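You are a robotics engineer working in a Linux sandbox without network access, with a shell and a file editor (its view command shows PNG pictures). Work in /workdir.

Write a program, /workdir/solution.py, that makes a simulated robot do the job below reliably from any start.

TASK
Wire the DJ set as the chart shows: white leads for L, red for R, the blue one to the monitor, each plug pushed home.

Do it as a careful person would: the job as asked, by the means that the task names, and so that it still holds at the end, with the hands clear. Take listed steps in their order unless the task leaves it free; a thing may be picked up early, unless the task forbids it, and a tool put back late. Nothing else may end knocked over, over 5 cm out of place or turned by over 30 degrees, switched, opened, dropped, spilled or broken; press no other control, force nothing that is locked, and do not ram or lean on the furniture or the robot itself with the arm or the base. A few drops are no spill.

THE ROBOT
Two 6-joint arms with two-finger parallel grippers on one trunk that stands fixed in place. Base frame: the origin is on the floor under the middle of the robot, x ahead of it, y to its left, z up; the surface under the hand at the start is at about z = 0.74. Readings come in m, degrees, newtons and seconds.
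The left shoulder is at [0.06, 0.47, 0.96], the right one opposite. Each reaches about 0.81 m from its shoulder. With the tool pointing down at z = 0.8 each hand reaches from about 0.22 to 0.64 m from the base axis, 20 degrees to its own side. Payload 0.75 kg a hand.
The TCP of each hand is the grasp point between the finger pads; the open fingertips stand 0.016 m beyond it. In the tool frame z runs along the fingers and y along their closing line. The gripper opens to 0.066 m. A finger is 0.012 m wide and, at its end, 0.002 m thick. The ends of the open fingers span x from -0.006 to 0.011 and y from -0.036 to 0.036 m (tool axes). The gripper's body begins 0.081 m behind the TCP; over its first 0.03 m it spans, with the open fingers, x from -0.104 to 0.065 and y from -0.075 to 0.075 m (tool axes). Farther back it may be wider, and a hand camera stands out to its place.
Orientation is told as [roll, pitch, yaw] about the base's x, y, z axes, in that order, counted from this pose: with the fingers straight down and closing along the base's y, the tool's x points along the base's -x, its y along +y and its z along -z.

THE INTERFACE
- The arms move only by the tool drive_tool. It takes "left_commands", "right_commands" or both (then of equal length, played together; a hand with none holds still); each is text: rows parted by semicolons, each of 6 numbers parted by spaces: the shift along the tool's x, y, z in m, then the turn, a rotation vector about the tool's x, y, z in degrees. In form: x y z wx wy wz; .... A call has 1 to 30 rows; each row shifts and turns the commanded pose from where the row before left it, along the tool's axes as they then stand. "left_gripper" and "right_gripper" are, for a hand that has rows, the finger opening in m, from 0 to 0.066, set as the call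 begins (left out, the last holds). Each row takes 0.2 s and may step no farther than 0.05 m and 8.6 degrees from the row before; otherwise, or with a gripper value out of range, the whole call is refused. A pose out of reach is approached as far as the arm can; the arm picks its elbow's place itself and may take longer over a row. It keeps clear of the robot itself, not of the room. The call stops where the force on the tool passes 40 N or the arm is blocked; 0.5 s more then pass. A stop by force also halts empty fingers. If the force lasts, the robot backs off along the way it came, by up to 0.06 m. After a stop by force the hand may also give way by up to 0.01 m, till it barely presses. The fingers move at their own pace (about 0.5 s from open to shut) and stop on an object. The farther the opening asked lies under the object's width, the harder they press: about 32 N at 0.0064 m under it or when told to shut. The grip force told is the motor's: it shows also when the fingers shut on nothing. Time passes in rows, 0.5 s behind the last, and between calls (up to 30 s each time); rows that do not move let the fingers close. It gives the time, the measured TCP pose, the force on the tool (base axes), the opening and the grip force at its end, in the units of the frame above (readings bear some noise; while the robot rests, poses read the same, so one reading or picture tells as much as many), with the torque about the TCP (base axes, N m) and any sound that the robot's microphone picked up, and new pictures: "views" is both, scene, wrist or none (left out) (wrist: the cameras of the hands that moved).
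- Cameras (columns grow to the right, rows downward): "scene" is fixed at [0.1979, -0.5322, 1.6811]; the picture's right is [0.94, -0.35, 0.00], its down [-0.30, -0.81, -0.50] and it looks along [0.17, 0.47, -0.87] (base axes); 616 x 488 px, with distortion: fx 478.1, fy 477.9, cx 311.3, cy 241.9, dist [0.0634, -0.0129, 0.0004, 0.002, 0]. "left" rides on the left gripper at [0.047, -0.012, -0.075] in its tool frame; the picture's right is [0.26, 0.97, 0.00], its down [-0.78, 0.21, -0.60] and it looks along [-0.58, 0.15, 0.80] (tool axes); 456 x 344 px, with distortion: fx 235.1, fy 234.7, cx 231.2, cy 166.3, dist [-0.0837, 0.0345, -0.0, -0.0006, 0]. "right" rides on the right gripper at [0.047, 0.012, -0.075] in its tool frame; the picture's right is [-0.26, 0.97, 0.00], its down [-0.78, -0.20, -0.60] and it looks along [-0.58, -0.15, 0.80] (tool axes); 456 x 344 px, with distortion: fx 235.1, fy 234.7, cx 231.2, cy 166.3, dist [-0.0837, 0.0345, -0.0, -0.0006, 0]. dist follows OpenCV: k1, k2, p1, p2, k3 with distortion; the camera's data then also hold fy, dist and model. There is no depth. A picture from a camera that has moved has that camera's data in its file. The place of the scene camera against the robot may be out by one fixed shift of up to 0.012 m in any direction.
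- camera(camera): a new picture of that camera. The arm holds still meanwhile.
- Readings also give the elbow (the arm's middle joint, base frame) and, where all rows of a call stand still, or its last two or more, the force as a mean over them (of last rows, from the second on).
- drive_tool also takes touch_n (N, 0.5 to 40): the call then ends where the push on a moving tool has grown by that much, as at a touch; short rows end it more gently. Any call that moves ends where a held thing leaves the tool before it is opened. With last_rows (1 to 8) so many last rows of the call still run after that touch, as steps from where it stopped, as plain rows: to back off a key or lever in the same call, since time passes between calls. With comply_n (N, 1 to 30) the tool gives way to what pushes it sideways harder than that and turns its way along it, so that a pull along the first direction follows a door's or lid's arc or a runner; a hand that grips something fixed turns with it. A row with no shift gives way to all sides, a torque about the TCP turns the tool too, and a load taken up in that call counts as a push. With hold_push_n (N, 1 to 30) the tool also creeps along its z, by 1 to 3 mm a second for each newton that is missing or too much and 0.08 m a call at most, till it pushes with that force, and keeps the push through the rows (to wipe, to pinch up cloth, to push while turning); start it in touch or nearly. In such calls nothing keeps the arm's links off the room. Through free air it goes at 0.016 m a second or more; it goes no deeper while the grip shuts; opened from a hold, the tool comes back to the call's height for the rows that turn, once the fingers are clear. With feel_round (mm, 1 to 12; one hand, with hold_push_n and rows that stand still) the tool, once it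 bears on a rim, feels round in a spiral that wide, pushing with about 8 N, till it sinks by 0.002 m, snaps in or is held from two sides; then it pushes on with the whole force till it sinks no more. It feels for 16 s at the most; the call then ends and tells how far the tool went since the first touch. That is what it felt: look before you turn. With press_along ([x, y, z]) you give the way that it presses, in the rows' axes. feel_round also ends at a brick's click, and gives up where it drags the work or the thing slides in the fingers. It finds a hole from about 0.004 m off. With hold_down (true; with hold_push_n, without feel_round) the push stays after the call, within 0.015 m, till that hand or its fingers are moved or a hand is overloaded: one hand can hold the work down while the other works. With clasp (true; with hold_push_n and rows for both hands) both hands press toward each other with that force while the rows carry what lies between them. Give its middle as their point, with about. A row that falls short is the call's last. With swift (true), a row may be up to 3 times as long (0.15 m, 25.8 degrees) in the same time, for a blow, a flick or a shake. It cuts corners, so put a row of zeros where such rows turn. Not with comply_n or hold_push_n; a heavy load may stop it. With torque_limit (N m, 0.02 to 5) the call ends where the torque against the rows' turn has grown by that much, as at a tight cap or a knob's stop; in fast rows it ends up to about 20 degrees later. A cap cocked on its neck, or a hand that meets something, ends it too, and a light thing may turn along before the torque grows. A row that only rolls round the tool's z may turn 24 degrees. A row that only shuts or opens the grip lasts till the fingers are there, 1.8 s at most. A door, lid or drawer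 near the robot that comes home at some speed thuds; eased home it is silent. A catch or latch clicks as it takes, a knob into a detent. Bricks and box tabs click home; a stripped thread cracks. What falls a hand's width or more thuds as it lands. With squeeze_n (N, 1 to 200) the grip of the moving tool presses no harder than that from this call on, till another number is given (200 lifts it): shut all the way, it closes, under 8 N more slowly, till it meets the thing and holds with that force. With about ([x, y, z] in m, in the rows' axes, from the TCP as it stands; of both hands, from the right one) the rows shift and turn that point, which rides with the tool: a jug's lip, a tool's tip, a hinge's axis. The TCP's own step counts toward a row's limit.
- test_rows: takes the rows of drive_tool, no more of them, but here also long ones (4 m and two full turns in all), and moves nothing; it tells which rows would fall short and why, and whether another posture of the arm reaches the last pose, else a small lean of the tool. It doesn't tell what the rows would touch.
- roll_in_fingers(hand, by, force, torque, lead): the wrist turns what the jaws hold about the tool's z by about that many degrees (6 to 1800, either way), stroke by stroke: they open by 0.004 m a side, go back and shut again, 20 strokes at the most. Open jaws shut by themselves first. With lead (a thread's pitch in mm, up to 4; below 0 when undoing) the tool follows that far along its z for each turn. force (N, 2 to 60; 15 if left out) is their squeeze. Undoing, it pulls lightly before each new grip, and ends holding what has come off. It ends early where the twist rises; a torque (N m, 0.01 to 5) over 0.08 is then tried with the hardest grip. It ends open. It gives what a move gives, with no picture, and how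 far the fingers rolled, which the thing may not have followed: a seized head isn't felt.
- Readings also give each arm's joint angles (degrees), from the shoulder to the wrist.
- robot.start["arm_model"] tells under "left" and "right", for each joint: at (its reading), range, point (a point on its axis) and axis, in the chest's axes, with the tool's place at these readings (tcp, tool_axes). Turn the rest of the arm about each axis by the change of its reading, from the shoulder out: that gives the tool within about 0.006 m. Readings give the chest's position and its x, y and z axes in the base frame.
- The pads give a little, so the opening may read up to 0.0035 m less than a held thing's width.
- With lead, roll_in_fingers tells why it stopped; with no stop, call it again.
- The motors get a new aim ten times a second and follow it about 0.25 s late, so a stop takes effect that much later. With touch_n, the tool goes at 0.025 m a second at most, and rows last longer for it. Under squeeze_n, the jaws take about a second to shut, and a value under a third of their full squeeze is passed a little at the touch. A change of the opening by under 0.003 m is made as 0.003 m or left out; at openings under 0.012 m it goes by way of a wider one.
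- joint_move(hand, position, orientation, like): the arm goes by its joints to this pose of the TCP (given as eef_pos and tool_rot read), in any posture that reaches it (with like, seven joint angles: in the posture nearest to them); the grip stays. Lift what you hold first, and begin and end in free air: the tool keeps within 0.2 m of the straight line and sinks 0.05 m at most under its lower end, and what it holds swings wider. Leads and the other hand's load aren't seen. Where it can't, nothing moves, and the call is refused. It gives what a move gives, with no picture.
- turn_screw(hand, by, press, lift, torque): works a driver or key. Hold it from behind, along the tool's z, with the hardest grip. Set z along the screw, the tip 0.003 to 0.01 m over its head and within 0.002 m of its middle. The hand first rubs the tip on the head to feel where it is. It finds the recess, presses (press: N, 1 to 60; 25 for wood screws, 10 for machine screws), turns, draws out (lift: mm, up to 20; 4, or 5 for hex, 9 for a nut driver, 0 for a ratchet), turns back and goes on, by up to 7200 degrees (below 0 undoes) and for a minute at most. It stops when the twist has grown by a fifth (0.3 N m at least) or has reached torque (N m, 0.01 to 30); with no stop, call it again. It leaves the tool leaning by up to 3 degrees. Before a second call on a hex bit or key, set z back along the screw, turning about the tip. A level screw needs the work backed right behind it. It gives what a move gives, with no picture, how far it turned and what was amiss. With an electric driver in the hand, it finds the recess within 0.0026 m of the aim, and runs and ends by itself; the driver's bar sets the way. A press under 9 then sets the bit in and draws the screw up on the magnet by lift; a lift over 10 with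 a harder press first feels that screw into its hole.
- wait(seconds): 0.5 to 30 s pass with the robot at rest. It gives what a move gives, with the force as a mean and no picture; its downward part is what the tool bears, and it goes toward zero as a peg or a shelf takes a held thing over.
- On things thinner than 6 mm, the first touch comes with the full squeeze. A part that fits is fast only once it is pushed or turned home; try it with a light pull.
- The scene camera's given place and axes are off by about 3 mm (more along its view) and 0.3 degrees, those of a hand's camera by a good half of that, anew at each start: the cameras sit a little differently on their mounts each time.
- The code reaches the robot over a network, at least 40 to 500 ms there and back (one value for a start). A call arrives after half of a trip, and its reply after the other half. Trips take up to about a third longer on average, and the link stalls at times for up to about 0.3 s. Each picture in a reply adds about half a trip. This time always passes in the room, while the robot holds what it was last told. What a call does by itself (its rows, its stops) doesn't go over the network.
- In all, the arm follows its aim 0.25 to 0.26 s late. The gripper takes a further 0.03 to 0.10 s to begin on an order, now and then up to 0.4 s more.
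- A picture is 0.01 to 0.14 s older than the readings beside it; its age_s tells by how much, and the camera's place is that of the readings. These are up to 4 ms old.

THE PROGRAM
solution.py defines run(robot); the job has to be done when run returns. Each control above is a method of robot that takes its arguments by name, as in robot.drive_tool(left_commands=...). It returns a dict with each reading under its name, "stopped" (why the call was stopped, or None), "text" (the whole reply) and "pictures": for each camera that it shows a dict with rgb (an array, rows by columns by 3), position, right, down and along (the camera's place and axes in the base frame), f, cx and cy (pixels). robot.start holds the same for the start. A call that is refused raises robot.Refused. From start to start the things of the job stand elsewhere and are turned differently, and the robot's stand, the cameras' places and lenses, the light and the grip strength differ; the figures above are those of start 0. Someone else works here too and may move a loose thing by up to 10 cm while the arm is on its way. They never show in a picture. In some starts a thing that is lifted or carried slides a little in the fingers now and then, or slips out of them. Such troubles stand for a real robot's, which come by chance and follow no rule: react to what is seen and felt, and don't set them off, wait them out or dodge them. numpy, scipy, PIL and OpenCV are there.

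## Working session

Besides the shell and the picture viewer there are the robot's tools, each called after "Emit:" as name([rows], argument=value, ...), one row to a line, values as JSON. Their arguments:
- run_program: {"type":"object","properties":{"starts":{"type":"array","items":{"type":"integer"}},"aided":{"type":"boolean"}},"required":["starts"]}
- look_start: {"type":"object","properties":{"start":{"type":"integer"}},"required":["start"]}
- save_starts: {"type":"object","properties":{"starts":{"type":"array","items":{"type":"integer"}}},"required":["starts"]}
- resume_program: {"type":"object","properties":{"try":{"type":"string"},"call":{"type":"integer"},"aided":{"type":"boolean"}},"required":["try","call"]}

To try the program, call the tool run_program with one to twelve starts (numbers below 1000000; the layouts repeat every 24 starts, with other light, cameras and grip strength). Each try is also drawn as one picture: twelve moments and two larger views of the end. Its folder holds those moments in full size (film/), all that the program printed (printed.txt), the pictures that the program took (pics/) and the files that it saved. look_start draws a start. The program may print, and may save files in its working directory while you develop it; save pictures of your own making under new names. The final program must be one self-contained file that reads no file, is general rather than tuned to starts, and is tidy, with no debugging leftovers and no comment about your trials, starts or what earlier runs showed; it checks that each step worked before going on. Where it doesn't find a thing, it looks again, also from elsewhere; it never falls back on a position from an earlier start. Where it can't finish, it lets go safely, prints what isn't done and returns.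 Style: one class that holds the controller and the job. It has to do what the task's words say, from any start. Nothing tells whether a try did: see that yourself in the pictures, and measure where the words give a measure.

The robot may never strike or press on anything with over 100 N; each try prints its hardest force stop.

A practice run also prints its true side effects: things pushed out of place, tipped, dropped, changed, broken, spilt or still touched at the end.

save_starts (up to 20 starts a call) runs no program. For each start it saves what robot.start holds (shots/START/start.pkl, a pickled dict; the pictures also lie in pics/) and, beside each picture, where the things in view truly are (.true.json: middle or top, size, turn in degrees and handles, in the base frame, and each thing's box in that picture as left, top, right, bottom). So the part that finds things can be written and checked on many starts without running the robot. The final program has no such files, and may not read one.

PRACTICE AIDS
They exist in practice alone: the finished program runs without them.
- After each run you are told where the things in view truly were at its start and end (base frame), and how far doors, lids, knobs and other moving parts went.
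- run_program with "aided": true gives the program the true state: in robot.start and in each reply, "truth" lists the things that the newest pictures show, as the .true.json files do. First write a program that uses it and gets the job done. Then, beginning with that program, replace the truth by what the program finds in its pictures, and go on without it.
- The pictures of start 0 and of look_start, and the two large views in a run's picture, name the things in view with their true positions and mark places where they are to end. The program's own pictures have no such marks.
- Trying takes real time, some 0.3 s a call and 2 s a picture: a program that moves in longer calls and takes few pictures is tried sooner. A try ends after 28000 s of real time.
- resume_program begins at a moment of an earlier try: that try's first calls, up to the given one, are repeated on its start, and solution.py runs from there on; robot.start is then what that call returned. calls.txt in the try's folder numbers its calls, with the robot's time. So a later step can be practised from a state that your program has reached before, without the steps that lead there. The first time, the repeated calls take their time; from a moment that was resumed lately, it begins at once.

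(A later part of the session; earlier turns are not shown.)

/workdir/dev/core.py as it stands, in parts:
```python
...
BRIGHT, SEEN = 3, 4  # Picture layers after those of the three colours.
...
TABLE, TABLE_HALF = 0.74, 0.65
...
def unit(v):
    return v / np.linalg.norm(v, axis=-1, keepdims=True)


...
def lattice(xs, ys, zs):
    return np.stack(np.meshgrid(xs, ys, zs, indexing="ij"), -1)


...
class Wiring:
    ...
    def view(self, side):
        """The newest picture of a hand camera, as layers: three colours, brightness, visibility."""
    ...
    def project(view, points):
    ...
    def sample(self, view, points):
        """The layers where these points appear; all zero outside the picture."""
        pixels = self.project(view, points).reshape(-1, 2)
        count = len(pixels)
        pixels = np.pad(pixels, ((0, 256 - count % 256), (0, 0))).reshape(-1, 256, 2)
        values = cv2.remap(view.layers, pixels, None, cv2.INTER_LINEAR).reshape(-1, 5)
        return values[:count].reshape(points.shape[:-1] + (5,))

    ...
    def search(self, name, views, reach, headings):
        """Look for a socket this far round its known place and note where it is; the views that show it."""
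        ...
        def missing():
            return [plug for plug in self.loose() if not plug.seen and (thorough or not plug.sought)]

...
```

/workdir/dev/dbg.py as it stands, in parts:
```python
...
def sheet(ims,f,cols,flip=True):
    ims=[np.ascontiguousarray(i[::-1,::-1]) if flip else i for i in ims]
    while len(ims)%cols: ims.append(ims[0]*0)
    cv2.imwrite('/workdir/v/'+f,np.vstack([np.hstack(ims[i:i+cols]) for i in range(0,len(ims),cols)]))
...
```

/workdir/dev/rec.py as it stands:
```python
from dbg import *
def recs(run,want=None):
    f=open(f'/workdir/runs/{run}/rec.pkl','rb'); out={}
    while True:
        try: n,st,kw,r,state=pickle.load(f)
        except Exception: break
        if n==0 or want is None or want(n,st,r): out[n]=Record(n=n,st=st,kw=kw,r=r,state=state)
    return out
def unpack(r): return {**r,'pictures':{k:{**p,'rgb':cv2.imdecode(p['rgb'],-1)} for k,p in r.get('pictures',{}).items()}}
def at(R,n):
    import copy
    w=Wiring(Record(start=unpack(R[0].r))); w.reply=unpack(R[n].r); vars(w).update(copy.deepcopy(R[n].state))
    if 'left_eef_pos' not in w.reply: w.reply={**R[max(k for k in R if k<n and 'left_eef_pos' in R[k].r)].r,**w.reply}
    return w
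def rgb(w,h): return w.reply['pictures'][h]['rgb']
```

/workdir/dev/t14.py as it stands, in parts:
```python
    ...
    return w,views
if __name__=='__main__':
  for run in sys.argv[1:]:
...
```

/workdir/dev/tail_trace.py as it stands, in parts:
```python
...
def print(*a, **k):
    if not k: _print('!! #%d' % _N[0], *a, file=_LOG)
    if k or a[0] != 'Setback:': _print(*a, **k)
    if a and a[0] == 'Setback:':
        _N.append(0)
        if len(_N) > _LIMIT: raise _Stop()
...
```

Emit:
run_program(starts=[0,2,5,11,12,23,18,3], aided=true)

```text
start 0: the program ran to its end; ended at 1474 s after 619 calls; force stops 1, the hardest at 43 N; side effects: none; picture: runs/015_start0/film.png
truly, at the start (base frame, m): white lead middle [0.482, -0.047, 0.743]; white plug middle [0.465, 0.237, 0.747], turned 8.0 degrees; white plug middle [0.499, -0.33, 0.747], turned 8.0 degrees; red lead middle [0.387, 0.043, 0.743]; red plug middle [0.376, 0.326, 0.747], turned 33.0 degrees; red plug middle [0.389, -0.238, 0.747], turned 7.0 degrees; white lead middle [0.395, -0.094, 0.744]; white plug middle [0.355, 0.187, 0.747], turned 12.0 degrees; white plug middle [0.421, -0.378, 0.747], turned -176.0 degrees; red lead middle [0.335, 0.096, 0.743]; red plug middle [0.328, 0.38, 0.747], turned 176.0 degrees; red plug middle [0.342, -0.188, 0.747], turned 177.0 degrees; blue lead middle [0.307, -0.113, 0.743]; blue plug middle [0.311, 0.172, 0.747], turned 0.0 degrees; blue plug middle [0.31, -0.396, 0.747], turned 178.0 degrees; white lead middle [0.282, 0.008, 0.743]
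truly, at the end (base frame, m): white lead middle [0.408, -0.222, 0.759]; white plug middle [0.518, -0.03, 0.785], turned 89.0 degrees; white plug middle [0.518, -0.403, 0.785], turned 91.0 degrees; red lead middle [0.406, -0.264, 0.76]; red plug middle [0.518, -0.075, 0.785], turned 87.0 degrees; red plug middle [0.517, -0.448, 0.785], turned 91.0 degrees; white lead middle [0.368, 0.166, 0.76]; white plug middle [0.517, 0.24, 0.785], turned -88.0 degrees; white plug middle [0.518, 0.105, 0.785], turned 93.0 degrees; red lead middle [0.367, 0.115, 0.761]; red plug middle [0.516, 0.195, 0.785], turned -87.0 degrees; red plug middle [0.518, 0.06, 0.785], turned -108.0 degrees; blue lead middle [0.394, 0.19, 0.762]; blue plug middle [0.518, 0.37, 0.785], turned 85.0 degrees; blue plug middle [0.518, 0.015, 0.785], turned 91.0 degrees; white lead middle [0.364, -0.178, 0.763]
All plugs are home.

start 2: the program ran to its end; ended at 1584 s after 755 calls; force stops 1, the hardest at 52 N; side effects: none; picture: runs/015_start2/film.png
truly, at the start (base frame, m): white lead middle [0.439, -0.157, 0.744]; white plug middle [0.495, 0.118, 0.747], turned -17.0 degrees; white plug middle [0.436, -0.438, 0.747], turned -178.0 degrees; red lead middle [0.462, -0.001, 0.743]; red plug middle [0.439, 0.281, 0.747], turned 178.0 degrees; red plug middle [0.478, -0.283, 0.747], turned -4.0 degrees; white lead middle [0.37, -0.062, 0.744]; white plug middle [0.371, 0.219, 0.747], turned 174.0 degrees; white plug middle [0.374, -0.346, 0.747], turned -1.0 degrees; red lead middle [0.377, 0.098, 0.743]; red plug middle [0.414, 0.377, 0.747], turned 169.0 degrees; red plug middle [0.348, -0.182, 0.747], turned 177.0 degrees; blue lead middle [0.328, -0.072,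 0.744]; blue plug middle [0.397, 0.199, 0.752], turned -14.0 degrees; blue plug middle [0.319, -0.354, 0.747], turned 178.0 degrees; white lead middle [0.288, 0.053, 0.743]
truly, at the end (base frame, m): white lead middle [0.401, -0.218, 0.76]; white plug middle [0.517, -0.03, 0.785], turned 83.0 degrees; white plug middle [0.517, -0.403, 0.785], turned 95.0 degrees; red lead middle [0.404, -0.26, 0.759]; red plug middle [0.516, -0.075, 0.785], turned 84.0 degrees; red plug middle [0.518, -0.447, 0.785], turned -92.0 degrees; white lead middle [0.37, 0.167, 0.759]; white plug middle [0.518, 0.239, 0.785], turned -88.0 degrees; white plug middle [0.517, 0.105, 0.785], turned -126.0 degrees; red lead middle [0.371, 0.139, 0.76]; red plug middle [0.517, 0.194, 0.785], turned -88.0 degrees; red plug middle [0.517, 0.06, 0.785], turned -94.0 degrees; blue lead middle [0.387, 0.189, 0.764]; blue plug middle [0.511, 0.361, 0.785], turned 89.0 degrees; blue plug middle [0.517, 0.016, 0.785], turned -92.0 degrees; white lead middle [0.363, -0.178, 0.763]
All plugs are home.

start 5: the program ran to its end; ended at 1313 s after 639 calls; force stops 2, the hardest at 41 N; side effects: none; picture: runs/015_start5/film.png
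truly, at the start (base frame, m): white lead middle [0.459, 0.036, 0.743]; white plug middle [0.469, 0.319, 0.747], turned -4.0 degrees; white plug middle [0.463, -0.248, 0.747], turned 8.0 degrees; red lead middle [0.415, 0.101, 0.743]; red plug middle [0.411, 0.382, 0.747], turned 14.0 degrees; red plug middle [0.417, -0.18, 0.747], turned 4.0 degrees; white lead middle [0.38, -0.007, 0.743]; white plug middle [0.364, 0.271, 0.747], turned 4.0 degrees; white plug middle [0.391, -0.29, 0.747], turned 2.0 degrees; red lead middle [0.401, 0.145, 0.745]; red plug middle [0.459, 0.416, 0.747], turned -178.0 degrees; red plug middle [0.337, -0.125, 0.747], turned -1.0 degrees; blue lead middle [0.316, 0.147, 0.743]; blue plug middle [0.319, 0.432, 0.747], turned 5.0 degrees; blue plug middle [0.31, -0.136, 0.747], turned 177.0 degrees; white lead middle [0.269, 0.152, 0.744]
truly, at the end (base frame, m): white lead middle [0.403, -0.121, 0.752]; white plug middle [0.517, 0.07, 0.785], turned -89.0 degrees; white plug middle [0.473, -0.38, 0.747], turned -147.0 degrees; red lead middle [0.397, -0.165, 0.762]; red plug middle [0.517, 0.025, 0.785], turned 89.0 degrees; red plug middle [0.496, -0.358, 0.785], turned 94.0 degrees; white lead middle [0.37, 0.257, 0.762]; white plug middle [0.517, 0.343, 0.785], turned -51.0 degrees; white plug middle [0.517, 0.205, 0.785], turned 97.0 degrees; red lead middle [0.365, 0.239, 0.762]; red plug middle [0.517, 0.298, 0.785], turned -90.0 degrees; red plug middle [0.517, 0.16, 0.785], turned -92.0 degrees; blue lead middle [0.381, 0.284, 0.764]; blue plug middle [0.517, 0.115, 0.785], turned 126.0 degrees; white lead middle [0.364, -0.078, 0.762]; white plug middle [0.517, -0.02, 0.785], turned -62.0 degrees
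stopped 13 home

start 11: the program ran to its end; ended at 1848 s after 908 calls; force stops 1, the hardest at 50 N; side effects: none; picture: runs/015_start11/film.png
truly, at the start (base frame, m): white lead middle [0.426, -0.103, 0.745]; white plug middle [0.311, 0.154, 0.747], turned -141.0 degrees; white plug middle [0.467, -0.379, 0.747], turned -3.0 degrees; red lead middle [0.395, 0.049, 0.743]; red plug middle [0.378, 0.333, 0.747], turned 172.0 degrees; red plug middle [0.413, -0.234, 0.747], turned 11.0 degrees; white lead middle [0.468, -0.019, 0.743]; white plug middle [0.436, 0.262, 0.747], turned 179.0 degrees; white plug middle [0.498, -0.301, 0.747], turned 12.0 degrees; red lead middle [0.444, -0.068, 0.744]; red plug middle [0.496, 0.209, 0.747], turned 168.0 degrees; red plug middle [0.407, -0.349, 0.747], turned -7.0 degrees; blue lead middle [0.319, -0.003, 0.743]; blue plug middle [0.322, 0.28, 0.747], turned 8.0 degrees; blue plug middle [0.306, -0.284, 0.747], turned 173.0 degrees; white lead middle [0.281, 0.096, 0.743]
truly, at the end (base frame, m): white lead middle [0.367, 0.16, 0.765]; white plug middle [0.516, 0.239, 0.785], turned 92.0 degrees; white plug middle [0.518, 0.105, 0.785], turned 67.0 degrees; red lead middle [0.376, 0.151, 0.764]; red plug middle [0.517, 0.194, 0.785], turned -88.0 degrees; red plug middle [0.518, 0.06, 0.785], turned 92.0 degrees; white lead middle [0.388, -0.205, 0.753]; white plug middle [0.517, -0.03, 0.785], turned 88.0 degrees; white plug middle [0.467, -0.448, 0.748], turned -96.0 degrees; red lead middle [0.402, -0.257, 0.76]; red plug middle [0.518, -0.075, 0.785], turned 88.0 degrees; red plug middle [0.518, -0.447, 0.785], turned 89.0 degrees; blue lead middle [0.366, 0.177, 0.761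]; blue plug middle [0.46, 0.363, 0.785], turned 90.0 degrees; blue plug middle [0.518, 0.015, 0.785], turned 92.0 degrees; white lead middle [0.334, -0.155, 0.754]
stopped 12 home

start 12: the program ran to its end; ended at 1733 s after 654 calls; force stops 0; side effects: none; picture: runs/015_start12/film.png
truly, at the start (base frame, m): white lead middle [0.413, -0.022, 0.743]; white plug middle [0.407, 0.262, 0.747], turned 7.0 degrees; white plug middle [0.419, -0.306, 0.747], turned 6.0 degrees; red lead middle [0.382, 0.067, 0.745]; red plug middle [0.363, 0.347, 0.747], turned 1.0 degrees; red plug middle [0.371, -0.212, 0.747], turned 169.0 degrees; white lead middle [0.398, -0.127, 0.744]; white plug middle [0.399, 0.155, 0.748], turned -41.0 degrees; white plug middle [0.418, -0.411, 0.747], turned -177.0 degrees; red lead middle [0.303, 0.072, 0.743]; red plug middle [0.308, 0.356, 0.747], turned 174.0 degrees; red plug middle [0.299, -0.212, 0.747], turned 175.0 degrees; blue lead middle [0.232, -0.058, 0.743]; blue plug middle [0.243, 0.225, 0.747], turned 3.0 degrees; blue plug middle [0.213, -0.34, 0.747], turned 176.0 degrees; white lead middle [0.209, 0.079, 0.746]
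truly, at the end (base frame, m): white lead middle [0.347, 0.181, 0.755]; white plug middle [0.481, 0.363, 0.747], turned -69.0 degrees; white plug middle [0.467, 0.021, 0.785], turned -90.0 degrees; red lead middle [0.354, -0.212, 0.759]; red plug middle [0.468, -0.025, 0.785], turned 86.0 degrees; red plug middle [0.467, -0.398, 0.785], turned -93.0 degrees; white lead middle [0.329, 0.252, 0.76]; white plug middle [0.468, 0.293, 0.785], turned -91.0 degrees; white plug middle [0.467, 0.155, 0.785], turned 91.0 degrees; red lead middle [0.348, 0.211, 0.768]; red plug middle [0.468, 0.248, 0.785], turned -87.0 degrees; red plug middle [0.468, 0.11, 0.785], turned 92.0 degrees; blue lead middle [0.34, 0.227, 0.764]; blue plug middle [0.461, 0.423, 0.785], turned -77.0 degrees; blue plug middle [0.468, 0.066, 0.785], turned -93.0 degrees; white lead middle [0.318, -0.145, 0.761]
stopped 11 home

start 23: the program ran to its end; ended at 1691 s after 786 calls; force stops 4, the hardest at 61 N; side effects: none; picture: runs/015_start23/film.png
truly, at the start (base frame, m): white lead middle [0.469, 0.123, 0.746]; white plug middle [0.503, 0.381, 0.747], turned -36.0 degrees; white plug middle [0.51, -0.151, 0.747], turned 178.0 degrees; red lead middle [0.449, 0.265, 0.744]; red plug middle [0.433, 0.549, 0.747], turned 5.0 degrees; red plug middle [0.465, -0.018, 0.751], turned -162.0 degrees; white lead middle [0.475, 0.046, 0.743]; white plug middle [0.543, 0.322, 0.747], turned 131.0 degrees; white plug middle [0.416, -0.232, 0.747], turned -2.0 degrees; red lead middle [0.4, 0.147, 0.743]; red plug middle [0.392, 0.431, 0.747], turned 176.0 degrees; red plug middle [0.409, -0.137, 0.747], turned 177.0 degrees; blue lead middle [0.361, 0.068, 0.743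]; blue plug middle [0.356, 0.352, 0.747], turned 5.0 degrees; blue plug middle [0.364, -0.216, 0.747], turned 179.0 degrees; white lead middle [0.323, 0.186, 0.743]
truly, at the end (base frame, m): white lead middle [0.388, 0.0, 0.752]; white plug middle [0.568, 0.17, 0.785], turned 88.0 degrees; white plug middle [0.371, -0.235, 0.747], turned -106.0 degrees; red lead middle [0.399, 0.03, 0.771]; red plug middle [0.567, 0.126, 0.785], turned 77.0 degrees; red plug middle [0.45, -0.14, 0.785], turned -135.0 degrees; white lead middle [0.418, 0.372, 0.761]; white plug middle [0.568, 0.438, 0.785], turned -90.0 degrees; white plug middle [0.568, 0.306, 0.785], turned -91.0 degrees; red lead middle [0.417, 0.313, 0.762]; red plug middle [0.567, 0.393, 0.785], turned -87.0 degrees; red plug middle [0.567, 0.26, 0.785], turned -92.0 degrees; blue lead middle [0.425, 0.348, 0.763]; blue plug middle [0.541, 0.548, 0.785], turned -53.0 degrees; blue plug middle [0.568, 0.216, 0.785], turned -94.0 degrees; white lead middle [0.378, 0.062, 0.757]
stopped 12 home

start 18: the program ran to its end; ended at 1782 s after 688 calls; force stops 1, the hardest at 40 N; side effects: none; picture: runs/015_start18/film.png
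truly, at the start (base frame, m): white lead middle [0.533, 0.137, 0.743]; white plug middle [0.524, 0.421, 0.747], turned 7.0 degrees; white plug middle [0.542, -0.146, 0.747], turned 4.0 degrees; red lead middle [0.475, 0.134, 0.743]; red plug middle [0.484, 0.418, 0.747], turned 170.0 degrees; red plug middle [0.467, -0.149, 0.747], turned 3.0 degrees; white lead middle [0.493, 0.056, 0.745]; white plug middle [0.372, 0.304, 0.747], turned -149.0 degrees; white plug middle [0.517, -0.216, 0.747], turned -11.0 degrees; red lead middle [0.429, 0.191, 0.743]; red plug middle [0.444, 0.473, 0.747], turned 173.0 degrees; red plug middle [0.45, -0.09, 0.747], turned -172.0 degrees; blue lead middle [0.385, 0.006, 0.743]; blue plug middle [0.356, 0.289, 0.747], turned 11.0 degrees; blue plug middle [0.407, -0.276, 0.747], turned -177.0 degrees; white lead middle [0.324, 0.098, 0.743]
truly, at the end (base frame, m): white lead middle [0.464, 0.165, 0.769]; white plug middle [0.567, 0.12, 0.785], turned 89.0 degrees; white plug middle [0.444, -0.029, 0.747], turned -166.0 degrees; red lead middle [0.445, -0.124, 0.745]; red plug middle [0.39, 0.156, 0.747], turned 7.0 degrees; red plug middle [0.486, -0.403, 0.747], turned -176.0 degrees; white lead middle [0.503, 0.343, 0.78]; white plug middle [0.565, 0.377, 0.785], turned 92.0 degrees; white plug middle [0.567, 0.255, 0.785], turned -89.0 degrees; red lead middle [0.443, 0.412, 0.751]; red plug middle [0.445, 0.689, 0.747], turned -12.0 degrees; red plug middle [0.567, 0.21, 0.785], turned 95.0 degrees; blue lead middle [0.443, 0.371, 0.755]; blue plug middle [0.488, 0.63, 0.747], turned -139.0 degrees; blue plug middle [0.567, 0.165, 0.785], turned 105.0 degrees; white lead middle [0.413, -0.028, 0.765]
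stopped 9 home

start 3: the program ran to its end; ended at 1385 s after 672 calls; force stops 0; side effects: none; picture: runs/015_start3/film.png
truly, at the start (base frame, m): white lead middle [0.464, -0.063, 0.743]; white plug middle [0.471, 0.221, 0.747], turned 3.0 degrees; white plug middle [0.457, -0.347, 0.747], turned 4.0 degrees; red lead middle [0.494, 0.094, 0.743]; red plug middle [0.496, 0.379, 0.747], turned 172.0 degrees; red plug middle [0.495, -0.189, 0.747], turned 3.0 degrees; white lead middle [0.396, -0.029, 0.743]; white plug middle [0.403, 0.254, 0.747], turned 150.0 degrees; white plug middle [0.407, -0.313, 0.747], turned 9.0 degrees; red lead middle [0.356, 0.189, 0.743]; red plug middle [0.382, 0.471, 0.747], turned 172.0 degrees; red plug middle [0.345, -0.093, 0.747], turned 178.0 degrees; blue lead middle [0.3, 0.15, 0.743]; blue plug middle [0.298, 0.435, 0.747], turned 5.0 degrees; blue plug middle [0.3, -0.133, 0.747], turned 178.0 degrees; white lead middle [0.366, 0.082, 0.743]
truly, at the end (base frame, m): white lead middle [0.41, -0.129, 0.76]; white plug middle [0.518, 0.07, 0.785], turned 88.0 degrees; white plug middle [0.518, -0.325, 0.785], turned 88.0 degrees; red lead middle [0.409, -0.168, 0.757]; red plug middle [0.518, 0.025, 0.785], turned -86.0 degrees; red plug middle [0.511, -0.37, 0.785], turned -106.0 degrees; white lead middle [0.368, 0.271, 0.76]; white plug middle [0.518, 0.338, 0.785], turned -110.0 degrees; white plug middle [0.517, 0.205, 0.785], turned 98.0 degrees; red lead middle [0.368, 0.215, 0.761]; red plug middle [0.517, 0.293, 0.785], turned -86.0 degrees; red plug middle [0.518, 0.16, 0.785], turned 96.0 degrees; blue lead middle [0.389, 0.284, 0.763]; blue plug middle [0.516, 0.46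, 0.785], turned -89.0 degrees; blue plug middle [0.518, 0.115, 0.785], turned 92.0 degrees; white lead middle [0.364, -0.078, 0.762]
stopped 13 home
```

```bash
cd /workdir; cat > dev/ov.py <<'E'
import sys,re,glob
short=[('Setback: ',''),('the fingers did not get a ','misgrip '),(' plug is not where it was',' moved'),(' plug alone',''),('the pin did not go into','no entry'),('the socket ',''),(' plug slipped out of the',' slipped')]
for run in sys.argv[1:]:
  for d in sorted(glob.glob(f'/workdir/runs/{run}'+'*'*('_' not in run))):
    out=[]
    for l in open(d+'/log.txt'):
        l=l.rstrip()
        if l.startswith('== NEXT'):
            m=re.match(r'== NEXT #(\d+) (\w+):(\S+) (draw|ease \S+) missing(.*)',l)
            cur='#%s %s:%s %s%s'%(m[1],m[2],m[3],m[4].replace('ease ','e'),' miss['+' '.join(x.split(':')[0] for x in m[5].split())+']' if m[5].strip() else '')
            out.append([cur,m[2]+('^' if m[4]=='draw' else ''),False])
        elif l.startswith('== LAID') and out and '^' not in out[-1][1]: out[-1][1]+='~'; out[-1][0]+=' laid '+l.split()[2].split(':')[1]
        elif l.startswith('== RESULT') and ' in device' in l: out[-1][0]+=' | IN'; out[-1][2]=True
        elif l.startswith('== INSPECT'):
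            g=l.split()[-1]
            if g=='None' or float(g)>-27 or ' in gap' in l: out.append([l[11:],'',True])
        elif l.startswith('!!') and out:
            for a,b in short: l=l.replace(a,b)
            out[-1][0]+=' | '+l[3:90]; out[-1][2]=True
        elif 'STOP' in l and out: out[-1][0]+=' | STOP '+' '.join(l.split()[0:3:2])+' '+(re.search(r'\d+ N',l.split('STOP')[1]) or ['blk'])[0]; out[-1][2]=True
    print('--',d.split('/')[-1],' '.join(o[1] for o in out if o[1]))
    for o in out:
        if o[2]: print('   ',o[0])
E
python3 dev/ov.py 015
```

```text
-- 015_start0 bR^ bL^ MON^ aR^ aL^ pR^ pL^ mL 1L~ mR~ mR 1L 1R BOO 2L 2R MON bR aR bL aL pR pL
    #203 1L:340,-138,-69 e0.64 | STOP #224 push_home>push 43 N | IN
    CH 1 L in gap -20.9
    DECK A OUT L home gap None
    DECK A OUT L home gap None
    DECK A OUT L home gap None
    DECK A OUT R home gap None
    DECK A OUT R home gap None
    DECK A OUT R home gap None | #616 All plugs are home.
-- 015_start11 bR^ bL^ aL^ MON^ aR^ pR^ pL^ mR mL~ 1L 1R mL BOO 2L 2R aL bR bL~ MON pR aR bL~ pL bL~ pL bL~ bL~ pL pL pL
    #260 2L:278,-36,92 e0.95 | IN
    CH 2 L in gap -29.3
    #395 bL:294,-569,-90 e0.93 | #402 DECK B OUT L is not seen laid 400,-233,0?
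    #491 bL:406,-258,-4 e0.91 | #567 no entry DECK B OUT L laid 420,-208,0?
    #575 pL:413,-480,-71 e0.86 | IN
    AMP IN L in gap None | #621 the plug has come out of AMP IN L
    #638 bL:428,-220,1 e0.92 miss[pL] | #712 no entry DECK B OUT L | STOP #715 let_go>lay_down>release>grip 50 N laid 320,-358,0?
    #720 pL:478,-430,-39 e0.34 | IN
    AMP IN L in gap None | #761 the plug has come out of AMP IN L
    #764 bL:306,-398,-47 e0.93 | #771 DECK B OUT L is not seen laid 420,-258,0?
    #779 bL:423,-261,1 e0.88 | #855 no entry DECK B OUT L laid 420,-208,0?
    #863 pL:462,-426,-40 e0.86 | IN
    AMP IN L in gap None | #888 the plug has come out of AMP IN L
    #891 pL:459,-449,-37 e0.77 | #900 misgrip white
    #903 pL:457,-446,-40 e0.85 | #905 a white moved
-- 015_start12 bL^ bR^ bR^ bR^ MON^ aR^ pR^ aL^ mL 1L mR mR mR 2R 2R 2R 1R BOO pR^ 2L~ 2L mR MON bL aR aL pR pL
    #31 bR:210,-95,92 draw | STOP #37 draw_out>take>pick>lift>move blk | #37 a slipped right hand
    #42 bR:207,-97,96 draw | STOP #50 draw_out>take>pick>lift>move blk | #50 a slipped right hand
    #233 mR:436,197,87 e-1.85 miss[bL pL] | #234 a red moved
    #238 mR:437,196,86 e-1.94 miss[bL pL] | #239 a red moved
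    #243 mR:437,196,87 e-1.87 miss[bL pL] | #244 a red moved
    #248 2R:425,174,84 e-2.10 miss[bL pL] | #248 a red plug is out of reach
    #251 2R:439,178,84 e-2.38 miss[bL] | #251 a red plug is out of reach
    #255 2R:424,173,83 e-1.96 miss[bL] | #255 a red plug is out of reach
    #348 2L:238,-162,100 e0.77 miss[2R bL] | #392 this grip does not reach CH 2 L laid 299,-49,0?
    #651 pL:475,363,23 e-2.48 miss[2R] | #651 a white plug is out of reach
-- 015_start18 bR^ bL^ MON^ aL^ aR^ pR^ pL^ mL 1L 1L 1L mR mR mR 1R~ 1R BOO 2L 2R 1L~ mR mR mR~ 1L bR aL~ aL bL MON~
    #141 1L:480,59,-65 e0.97 | #142 a white moved
    #153 1L:481,59,-69 e0.97 | #154 a white moved
    #158 1L:478,63,-71 e0.97 | #167 misgrip white
    #171 mR:470,118,86 e0.69 | #172 a red moved
    #176 mR:469,120,85 e0.73 | #177 a red moved
    #180 mR:469,120,-86 e0.87 | #181 a red moved
    #362 mR:468,125,92 e0.66 | #371 misgrip red
    #374 mR:486,119,85 e0.64 | #382 misgrip red
    #462 aL:291,616,163 e0.95 | #512 this grip does not reach DECK A OUT L laid 378,369,0?
    #525 aL:288,374,126 e0.88 | STOP #572 push_home>push 40 N | IN
    DECK A OUT L in gap -17.5
    #629 MON:343,631,99 e0.64 | #681 this grip does not reach MONITOR IN laid 498,444,0?
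-- 015_start2 bR^ bL^ aL^ MON^ aR^ pL^ pR^ mL~ mR mL~ mL~ 1L pL^ 1R BOO 2L 2R mL~ mL bR bL aR MON MON aL pR pL MON
    #111 mL:488,-38,69 e0.77 | #161 MAIN L is not seen laid 377,-103,0?
    #199 mL:377,-99,4 e0.93 | #207 MAIN L is not seen laid 415,-25,0?
    #215 mL:412,-8,36 e0.93 | #222 MAIN L is not seen laid 396,48,0?
    #392 mL:397,-28,82 e0.93 | #399 MAIN L is not seen laid 355,-50,0?
    #530 MON:329,458,84 e0.64 | #539 misgrip blue
    #542 MON:329,445,79 e0.64 | STOP #548 pick>grip 52 N | #551 misgrip blue
    #678 MON:304,433,76 e0.64 | #752 All plugs are home.
-- 015_start23 bR^ bL^ MON^ aR^ pR^ pL^ mL mR aL^ 1L~ 1L 1R BOO 2L 2R bR bL~ MON aR pR pL~ pL~ bL aL pL~ bL~ pL~
    #62 pR:467,-11,-89 draw | STOP #75 draw_out>lay_down>release>move 61 N | #75 stopped in row 3 (right hand): the force on the tool passed its limit at 61 N (the 
    #181 1L:412,195,-86 e0.95 | #228 this grip does not reach CH 1 L laid 432,319,0?
    #235 1L:425,290,-35 e0.75 | STOP #291 push_home>push 40 N | IN
    CH 1 L in gap -20.6
    #397 2R:273,167,87 e0.68 | STOP #416 push_home>push 40 N | IN
    CH 2 R in gap -19.6
    #468 bL:310,-356,-95 e0.87 | #519 this grip does not reach DECK B OUT L laid 474,-56,0?
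    #611 pL:484,-239,-70 e0.42 | #657 this grip does not reach AMP IN L laid 394,-206,0?
    #676 pL:407,-241,-54 e0.97 | #683 AMP IN L is not seen laid 354,-231,0?
    #693 bL:409,-105,-35 e0.87 | #695 a white moved
    #732 pL:361,-246,-46 e0.97 | #739 AMP IN L is not seen laid 414,-206,0?
    #749 bL:412,-108,-39 e0.87 | #756 DECK B OUT L is not seen laid 454,-56,0?
    #769 pL:415,-218,-10 e0.97 | #776 AMP IN L is not seen | STOP #777 let_go>lay_down>travel>move 47 N | #777 stopped in row 6 (right hand): the force on the tool passed its limit at 47 N (the laid 354,-231,0?
-- 015_start3 bR^ MON^ bL^ aR^ aL^ pL^ pR^ mR mL 1L 2L~ 2L 1R BOO 2R bR MON bL aR pR pL aL pR pR pR pR pR pR pR pR pR
    #269 1R:348,45,-95 e0.97 | STOP #290 push_home>push blk | IN
    CH 1 R in gap -18.7
    #313 BOO:299,70,-89 e0.95 | IN
    BOOTH in gap -27.2
    #503 pR:398,-414,-78 e0.93 | IN
    AMP IN R in gap None
    AMP IN R in gap None | #545 the plug has come out of AMP IN R
    #620 pR:516,-367,-1 e0.15 | #621 a red moved
    #626 pR:516,-367,-2 e0.13 | #627 a red moved
    #632 pR:516,-366,-1 e0.18 | #633 a red moved
    #638 pR:516,-367,-2 e0.11 | #639 a red moved
    #644 pR:517,-366,-1 e0.16 | #645 a red moved
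    #650 pR:516,-367,-2 e0.12 | #651 a red moved
    #656 pR:516,-366,1 e0.25 | #657 a red moved
    #662 pR:517,-367,0 e0.22 | #663 a red moved
    #668 pR:516,-367,-2 e0.12 | #669 a red moved
-- 015_start5 bL^ bR^ MON^ aL^ pR^ aR^ pL^ mL~ mL mR~ mR 1L 1R BOO 2L 2R bL bR MON aL pR aR pL pL pL pL pL pL pL pL
    #38 MON:316,421,89 draw | STOP #42 draw_out>take>pick>grip 41 N
    #104 mL:458,164,87 e0.84 | #154 this grip does not reach MAIN L laid 416,119,0?
    #195 mR:388,65,93 e0.84 | STOP #212 push_home>push 40 N | #214 no entry MAIN R laid 435,-5,0?
    #615 pL:465,-371,-58 e-2.29 | #615 a white plug is out of reach
    #618 pL:465,-371,-58 e-2.28 | #618 a white plug is out of reach
    #621 pL:465,-371,-57 e-2.29 | #621 a white plug is out of reach
    #624 pL:465,-371,-58 e-2.28 | #624 a white plug is out of reach
    #627 pL:465,-371,-57 e-2.29 | #627 a white plug is out of reach
    #630 pL:465,-371,-57 e-2.28 | #630 a white plug is out of reach
    #633 pL:465,-371,-58 e-2.27 | #633 a white plug is out of reach
    #636 pL:465,-371,-58 e-2.31 | #636 a white plug is out of reach
```

```bash
cd /workdir/dev; cat > top.py <<'E'
# orthophoto of a survey: top.py RUN:n  (n = last call of a survey; 0 = the last one)
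from rec import *
import sys
def ortho(run,n,res=.0016):
    R=recs(run,lambda k,st,r: r.get('pictures') and 'tour' in st and (not n or n-25<k<=n))
    ns=sorted(R)[-3:]; w=at(R,ns[-1]); m=w.devices['mixer'].centre
    g=lattice(np.arange(m[0]+.05,m[0]-.37,-res),np.arange(m[1]+.66,m[1]-.66,-res),[TABLE+.004])[:,:,0]
    acc=np.zeros(g.shape,np.float32); best=np.zeros(g.shape[:2])
    for k in ns:
        w=at(R,k)
        for h in w.reply['pictures']:
            v=w.view(h); u=w.project(v,g); im=cv2.remap(rgb(w,h),u,None,cv2.INTER_LINEAR).astype(np.float32)
            wt=(w.sample(v,g)[...,SEEN]>.99)*unit(v.place-g)[...,2]; s=wt>best; acc[s]=im[s]; best[s]=wt[s]
    im=(255*np.clip(acc/np.percentile(acc,99.5),0,1)**.7).astype(np.uint8)[...,::-1].copy()
    cv2.putText(im,f'{run} #{ns[-1]}',(5,im.shape[0]-6),0,.5,(0,255,255)); return im
if __name__=='__main__':
    ims=[ortho(a.split(':')[0],int(n)) for a in sys.argv[1:] for n in (a.split(':')[1].split(',') if ':' in a else [0])]
    s=ims[0].shape[1::-1]; sheet([cv2.resize(i,s) for i in ims],'a.png',2 if len(ims)>1 else 1,False)
E
export OMP_NUM_THREADS=1; python3 top.py 015_start{0,2,3,5,11,12,18,23}
```

```text
(no output)
```

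View /workdir/v/a.png

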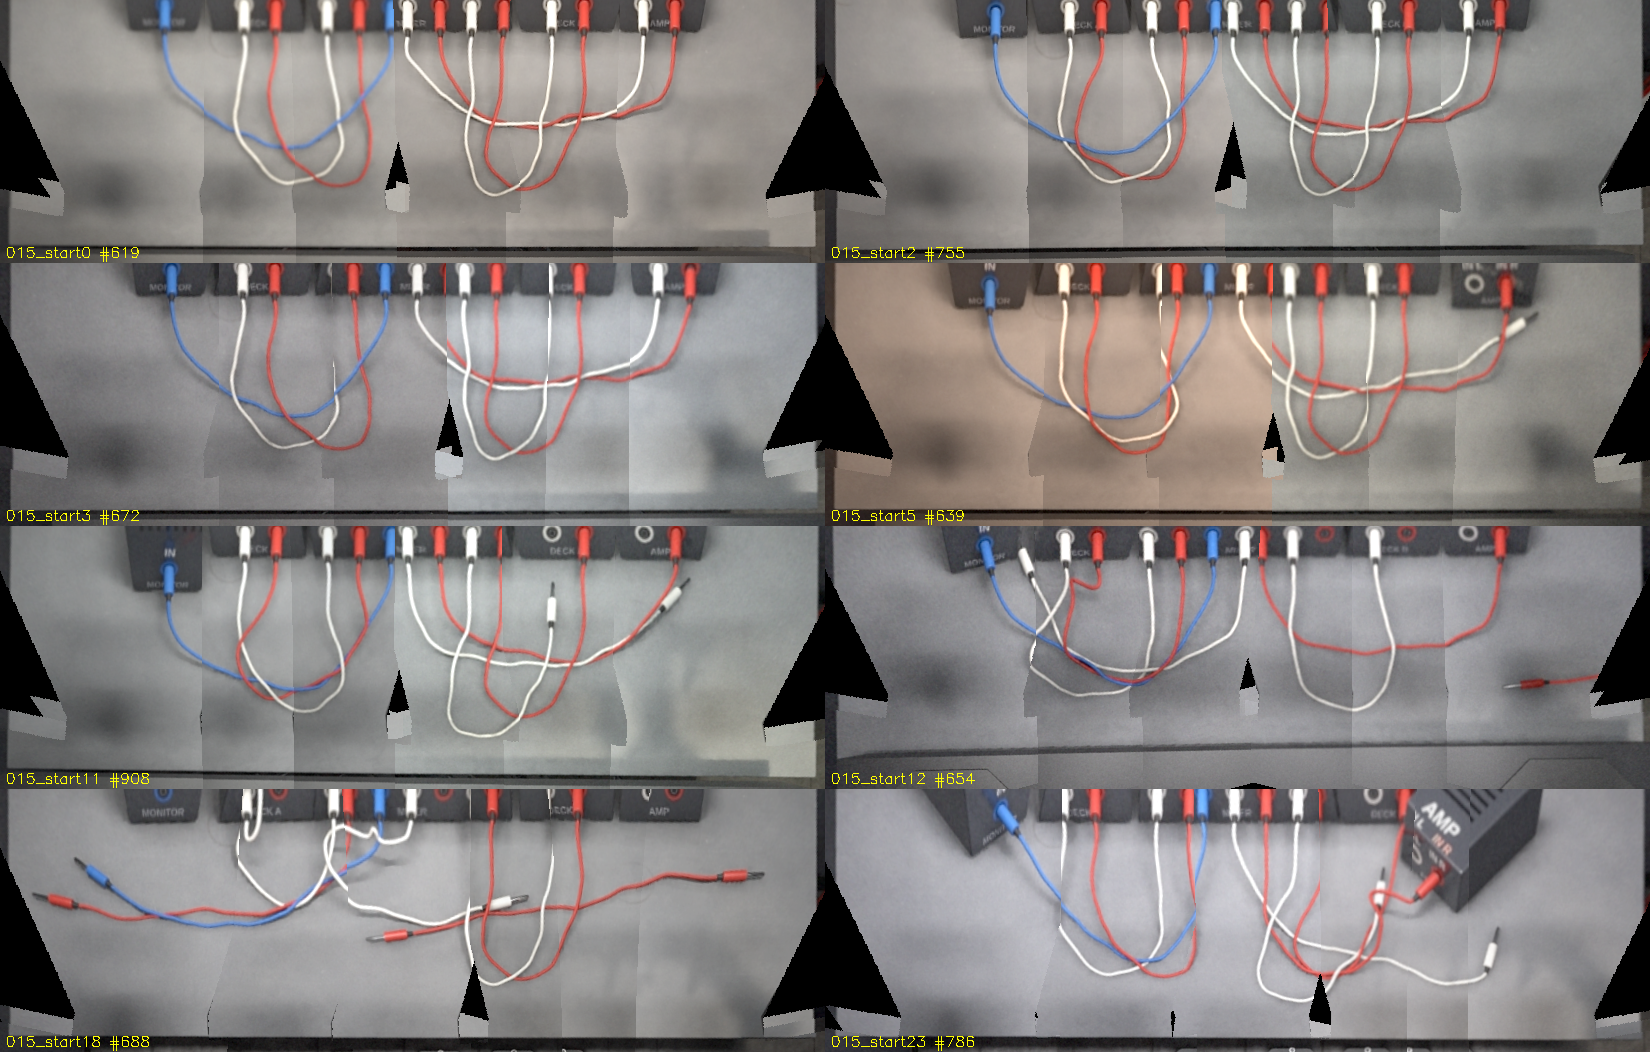

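```bash
cd /workdir; cat > dev/lg.py <<'E'
# lg.py RUN a b : log between calls a and b, compact
import sys,re
run,a,b=sys.argv[1],int(sys.argv[2]),int(sys.argv[3]); n=0; out=[]
for l in open(f'/workdir/runs/{run}/log.txt'):
    m=re.match(r'#(\d+) t\S+ (\S+)',l)
    if m: n=int(m[1])
    if not a<=n<=b or 'NOTE' in l and 'n' not in sys.argv[4:] or 'tour' in l or ' err ' in l and 'e' not in sys.argv[4:]: continue
    l=re.sub(r'\s+',' ',l).replace('[ ','[').replace(' ]',']').strip()
    if m: l=re.sub(r' t\S+ ',' ',l,1).replace('>move','').replace('>push','').replace('draw_out>','').replace('take>','').replace(' PIC','*'); out.append(l[:150])
    else:
        l=re.sub(r' sag.*','',l); l=l.replace('tip gap','gap').replace('share','sh').replace('held True','held').replace('force','f')
        if out: out[-1]+=' | '+l[:260 if 'NOTE' in l else 120]
print('\n'.join(out))
E
python3 dev/lg.py 015_start5 105 154
```

```text
#105 pick>travel l[444. 141.7 824.] F[-6 7 1] o39.5* | spot [-5. 26.] False
#106 pick l[451.8 162.8 782.9] F[1 -2 1] o25.5*
#107 pick>feel l[458.1 155.8 761.3] F[-4 4 1] o25.5
#108 pick>grip l[459.4 155.1 761.3] F[-6 6 3] o12.6
#109 pick>lift l[449.7 156.2 818.2] F[6 -6 -3] o12.6* | held [0.1 -0.2 12.6] tilt 24.6 yaw 0.6 tip [-42.9 0.3 32.3] sh 0.47
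#110 line_up>travel l[398.8 64.8 792.1] F[1 -1 2] o12.6* | held [-0.4 -0.1 13.3] tilt 24.1 yaw 1.0 tip [-43.6 0.7 32.6] sh 0.84 | ring MAIN L True [521.5 69.2 783.9] 0.0 sh 1.00 1
#111 line_up l[440. 64.1 791.] F[-5 6 1] o12.6* | held [-0.5 -0.1 13.4] tilt 24.0 yaw 0.9 tip [-43.7 0.6 32.7] sh 0.76 | ring MAIN L True [521.7 69.2 783.9] 0.0 sh 1.00 2
#112 line_up l[461.4 71.2 794.3] F[-5 6 1] o12.6* | held [-0.7 -0.1 13.7] tilt 23.7 yaw 0.7 tip [-44. 0.5 32.7] sh 0.76 | ring MAIN L True [521.9 69.2 783.8] 0.0 sh 1.00 3 | gap 9.6 miss [0. -0.9 -2.2] -> 0.0
#113 enter l[466. 70. 797.2] F[-5 6 1] o12.6
#114 enter l[465.2 72.7 794.9] F[-6 6 1] o12.6
#115 enter l[465.4 73.2 796.9] F[-6 6 1] o12.6
#116 enter>feel l[468.7 70. 795.5] F[-14 10 3] o12.6
#117 enter l[468.8 69.9 795.4] F[-10 6 3] o12.6 | gap 2.3 miss [0. -1.7 -1.8] f 0
#118 enter l[474.2 72.3 796.8] F[-6 3 -1] o12.6 | gap -3.1 miss [0. 0.2 -0.2] f 4
#119 enter l[478.6 72.3 797.8] F[-12 7 1] o12.6 | gap -7.6 miss [0. 0.5 0.8] f 4
#120 enter l[479.4 71.3 797.] F[-18 10 5] o12.6 | gap -8.3 miss [0. -0.3 -0.2] f 4
#121 enter l[465.7 71.8 797.4] F[6 -8 -2] o12.6* | held [-1.2 -0.1 14.2] tilt 22.0 yaw -0.5 tip [-45.1 -0.6 32.] sh 0.74
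#122 enter l[468.9 69.4 794.3] F[-11 8 4] o12.6
#123 enter l[472.7 71.6 794.9] F[-7 4 0] o12.6
#124 enter l[474.8 71.6 793.7] F[-7 6 2] o12.6
#125 enter>feel l[475.6 71. 793.9] F[-14 8 5] o12.6
#126 enter l[475.6 70.9 793.9] F[-11 5 7] o12.6 | gap 2.4 miss [0. -1.5 -0.1] f 0
#127 enter l[475.7 70.9 793.8] F[-18 7 5] o12.6 | gap 2.3 miss [0. -1.3 -0.4] f 4
#128 enter l[463.2 74.2 794.7] F[6 -7 -2] o12.6* | held [-1.7 -0. 14.] tilt 16.5 yaw -0.8 tip [-47. -0.7 27.4] sh 0.79
#129 enter l[470.8 71.2 798.1] F[-8 8 2] o12.6
#130 enter>feel l[476.6 71.2 797.4] F[-7 3 0] o12.6
#131 enter l[478.7 70.9 797.2] F[-10 6 2] o12.6 | gap -3.4 miss [0. -1.3 -0.4] f 0
#132 enter l[479.5 70.6 796.8] F[-12 8 4] o12.6 | gap -4.2 miss [0. -1.4 -1.] f 0
#133 enter l[480.7 70.3 796.9] F[-16 8 3] o12.6 | gap -5.3 miss [0. -1.5 -1.2] f 4
#134 enter l[469.3 73. 798.] F[7 -8 -3] o12.6* | held [-2.1 -0. 14.2] tilt 14.2 yaw -1.1 tip [-48. -1. 25.9] sh 0.42
#135 enter l[475.9 70.8 795.2] F[-8 6 4] o12.6
#136 enter l[469.7 71.5 787.9] F[-12 8 1] o12.6
#137 enter l[469.8 71.1 789.4] F[-15 8 2] o12.6
#138 enter>feel l[470.7 68. 784.2] F[-19 9 2] o12.6
#139 enter l[471.3 70.2 778.5] F[-2 -4 -2] o12.6 | gap 8.5 miss [0. -1.9 -13.9] f 0
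#140 enter l[471.5 71.7 776.8] F[-5 -6 -2] o12.6 | gap 8.3 miss [0. -0.7 -15.7] f 4
#141 enter l[459.1 71.7 793.] F[8 -7 -3] o12.6* | held [-0.8 0.2 14.] tilt 10.6 yaw 0.9 tip [-47.3 0.9 22.7] sh 0.37
#142 enter l[470.7 76.8 799.1] F[-7 7 0] o12.6
#143 enter l[469. 74.5 798.6] F[-6 7 0] o12.6
#144 enter l[469.3 74.6 798.7] F[-8 8 0] o12.6
#145 enter>feel l[471.4 71.5 796.9] F[-14 8 2] o12.6
#146 enter l[471.4 71.3 796.7] F[-6 3 2] o12.6 | gap 1.1 miss [0. -1.4 -3.3] f 0
#147 enter l[471.6 71. 796.7] F[-8 1 2] o12.6 | gap 0.9 miss [0. -1.6 -3.3] f 4
#148 enter l[458.1 70.5 798.7] F[7 -7 -3] o12.6* | held [-3.7 0.4 13.7] tilt -7.3 yaw -0.0 tip [-50.6 0.4 7.6] sh 0.32
#149 enter l[468.6 68.1 802.] F[-7 6 0] o12.6
#150 enter>feel l[473.8 68.9 801.3] F[-10 8 0] o12.6
#151 enter l[474.7 68. 801.] F[-12 8 1] o12.6 | gap -3.2 miss [0. -0.4 -0.6] f 0
#152 enter l[475. 67.8 799.9] F[-6 -3 3] o12.6 | gap -3.4 miss [0. -0.7 -2.] f 4
#153 enter l[463.9 68.5 802.3] F[11 -10 -2] o12.6* | held [-3.8 0.6 13.7] tilt -6.9 yaw -0.4 tip [-50.7 0.2 8.] sh 0.39 | gap 9.9 miss [0. -0.1 3.] -> False
#154 line_up>travel l[403.1 63.2 797.8] F[2 -1 2] o12.6* | held [-3.2 0.8 14.1] tilt -1.6 yaw 0.4 tip [-50.5 1.1 12.9] sh 0.71 | ring MAIN L True [520.7 69. 784.3] 0.0 sh 1.00 1 | !! #154 Setback: this grip does not reach MAIN L/workdir/dev/lg.py:9: DeprecationWarning: 'count' is passed as positional argument
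  if m: l=re.sub(r' t\S+ ',' ',l,1).replace('>move','').replace('>push','').replace('draw_out>','').replace('take>','').replace(' PIC','*'); out.append(l[:150])
```

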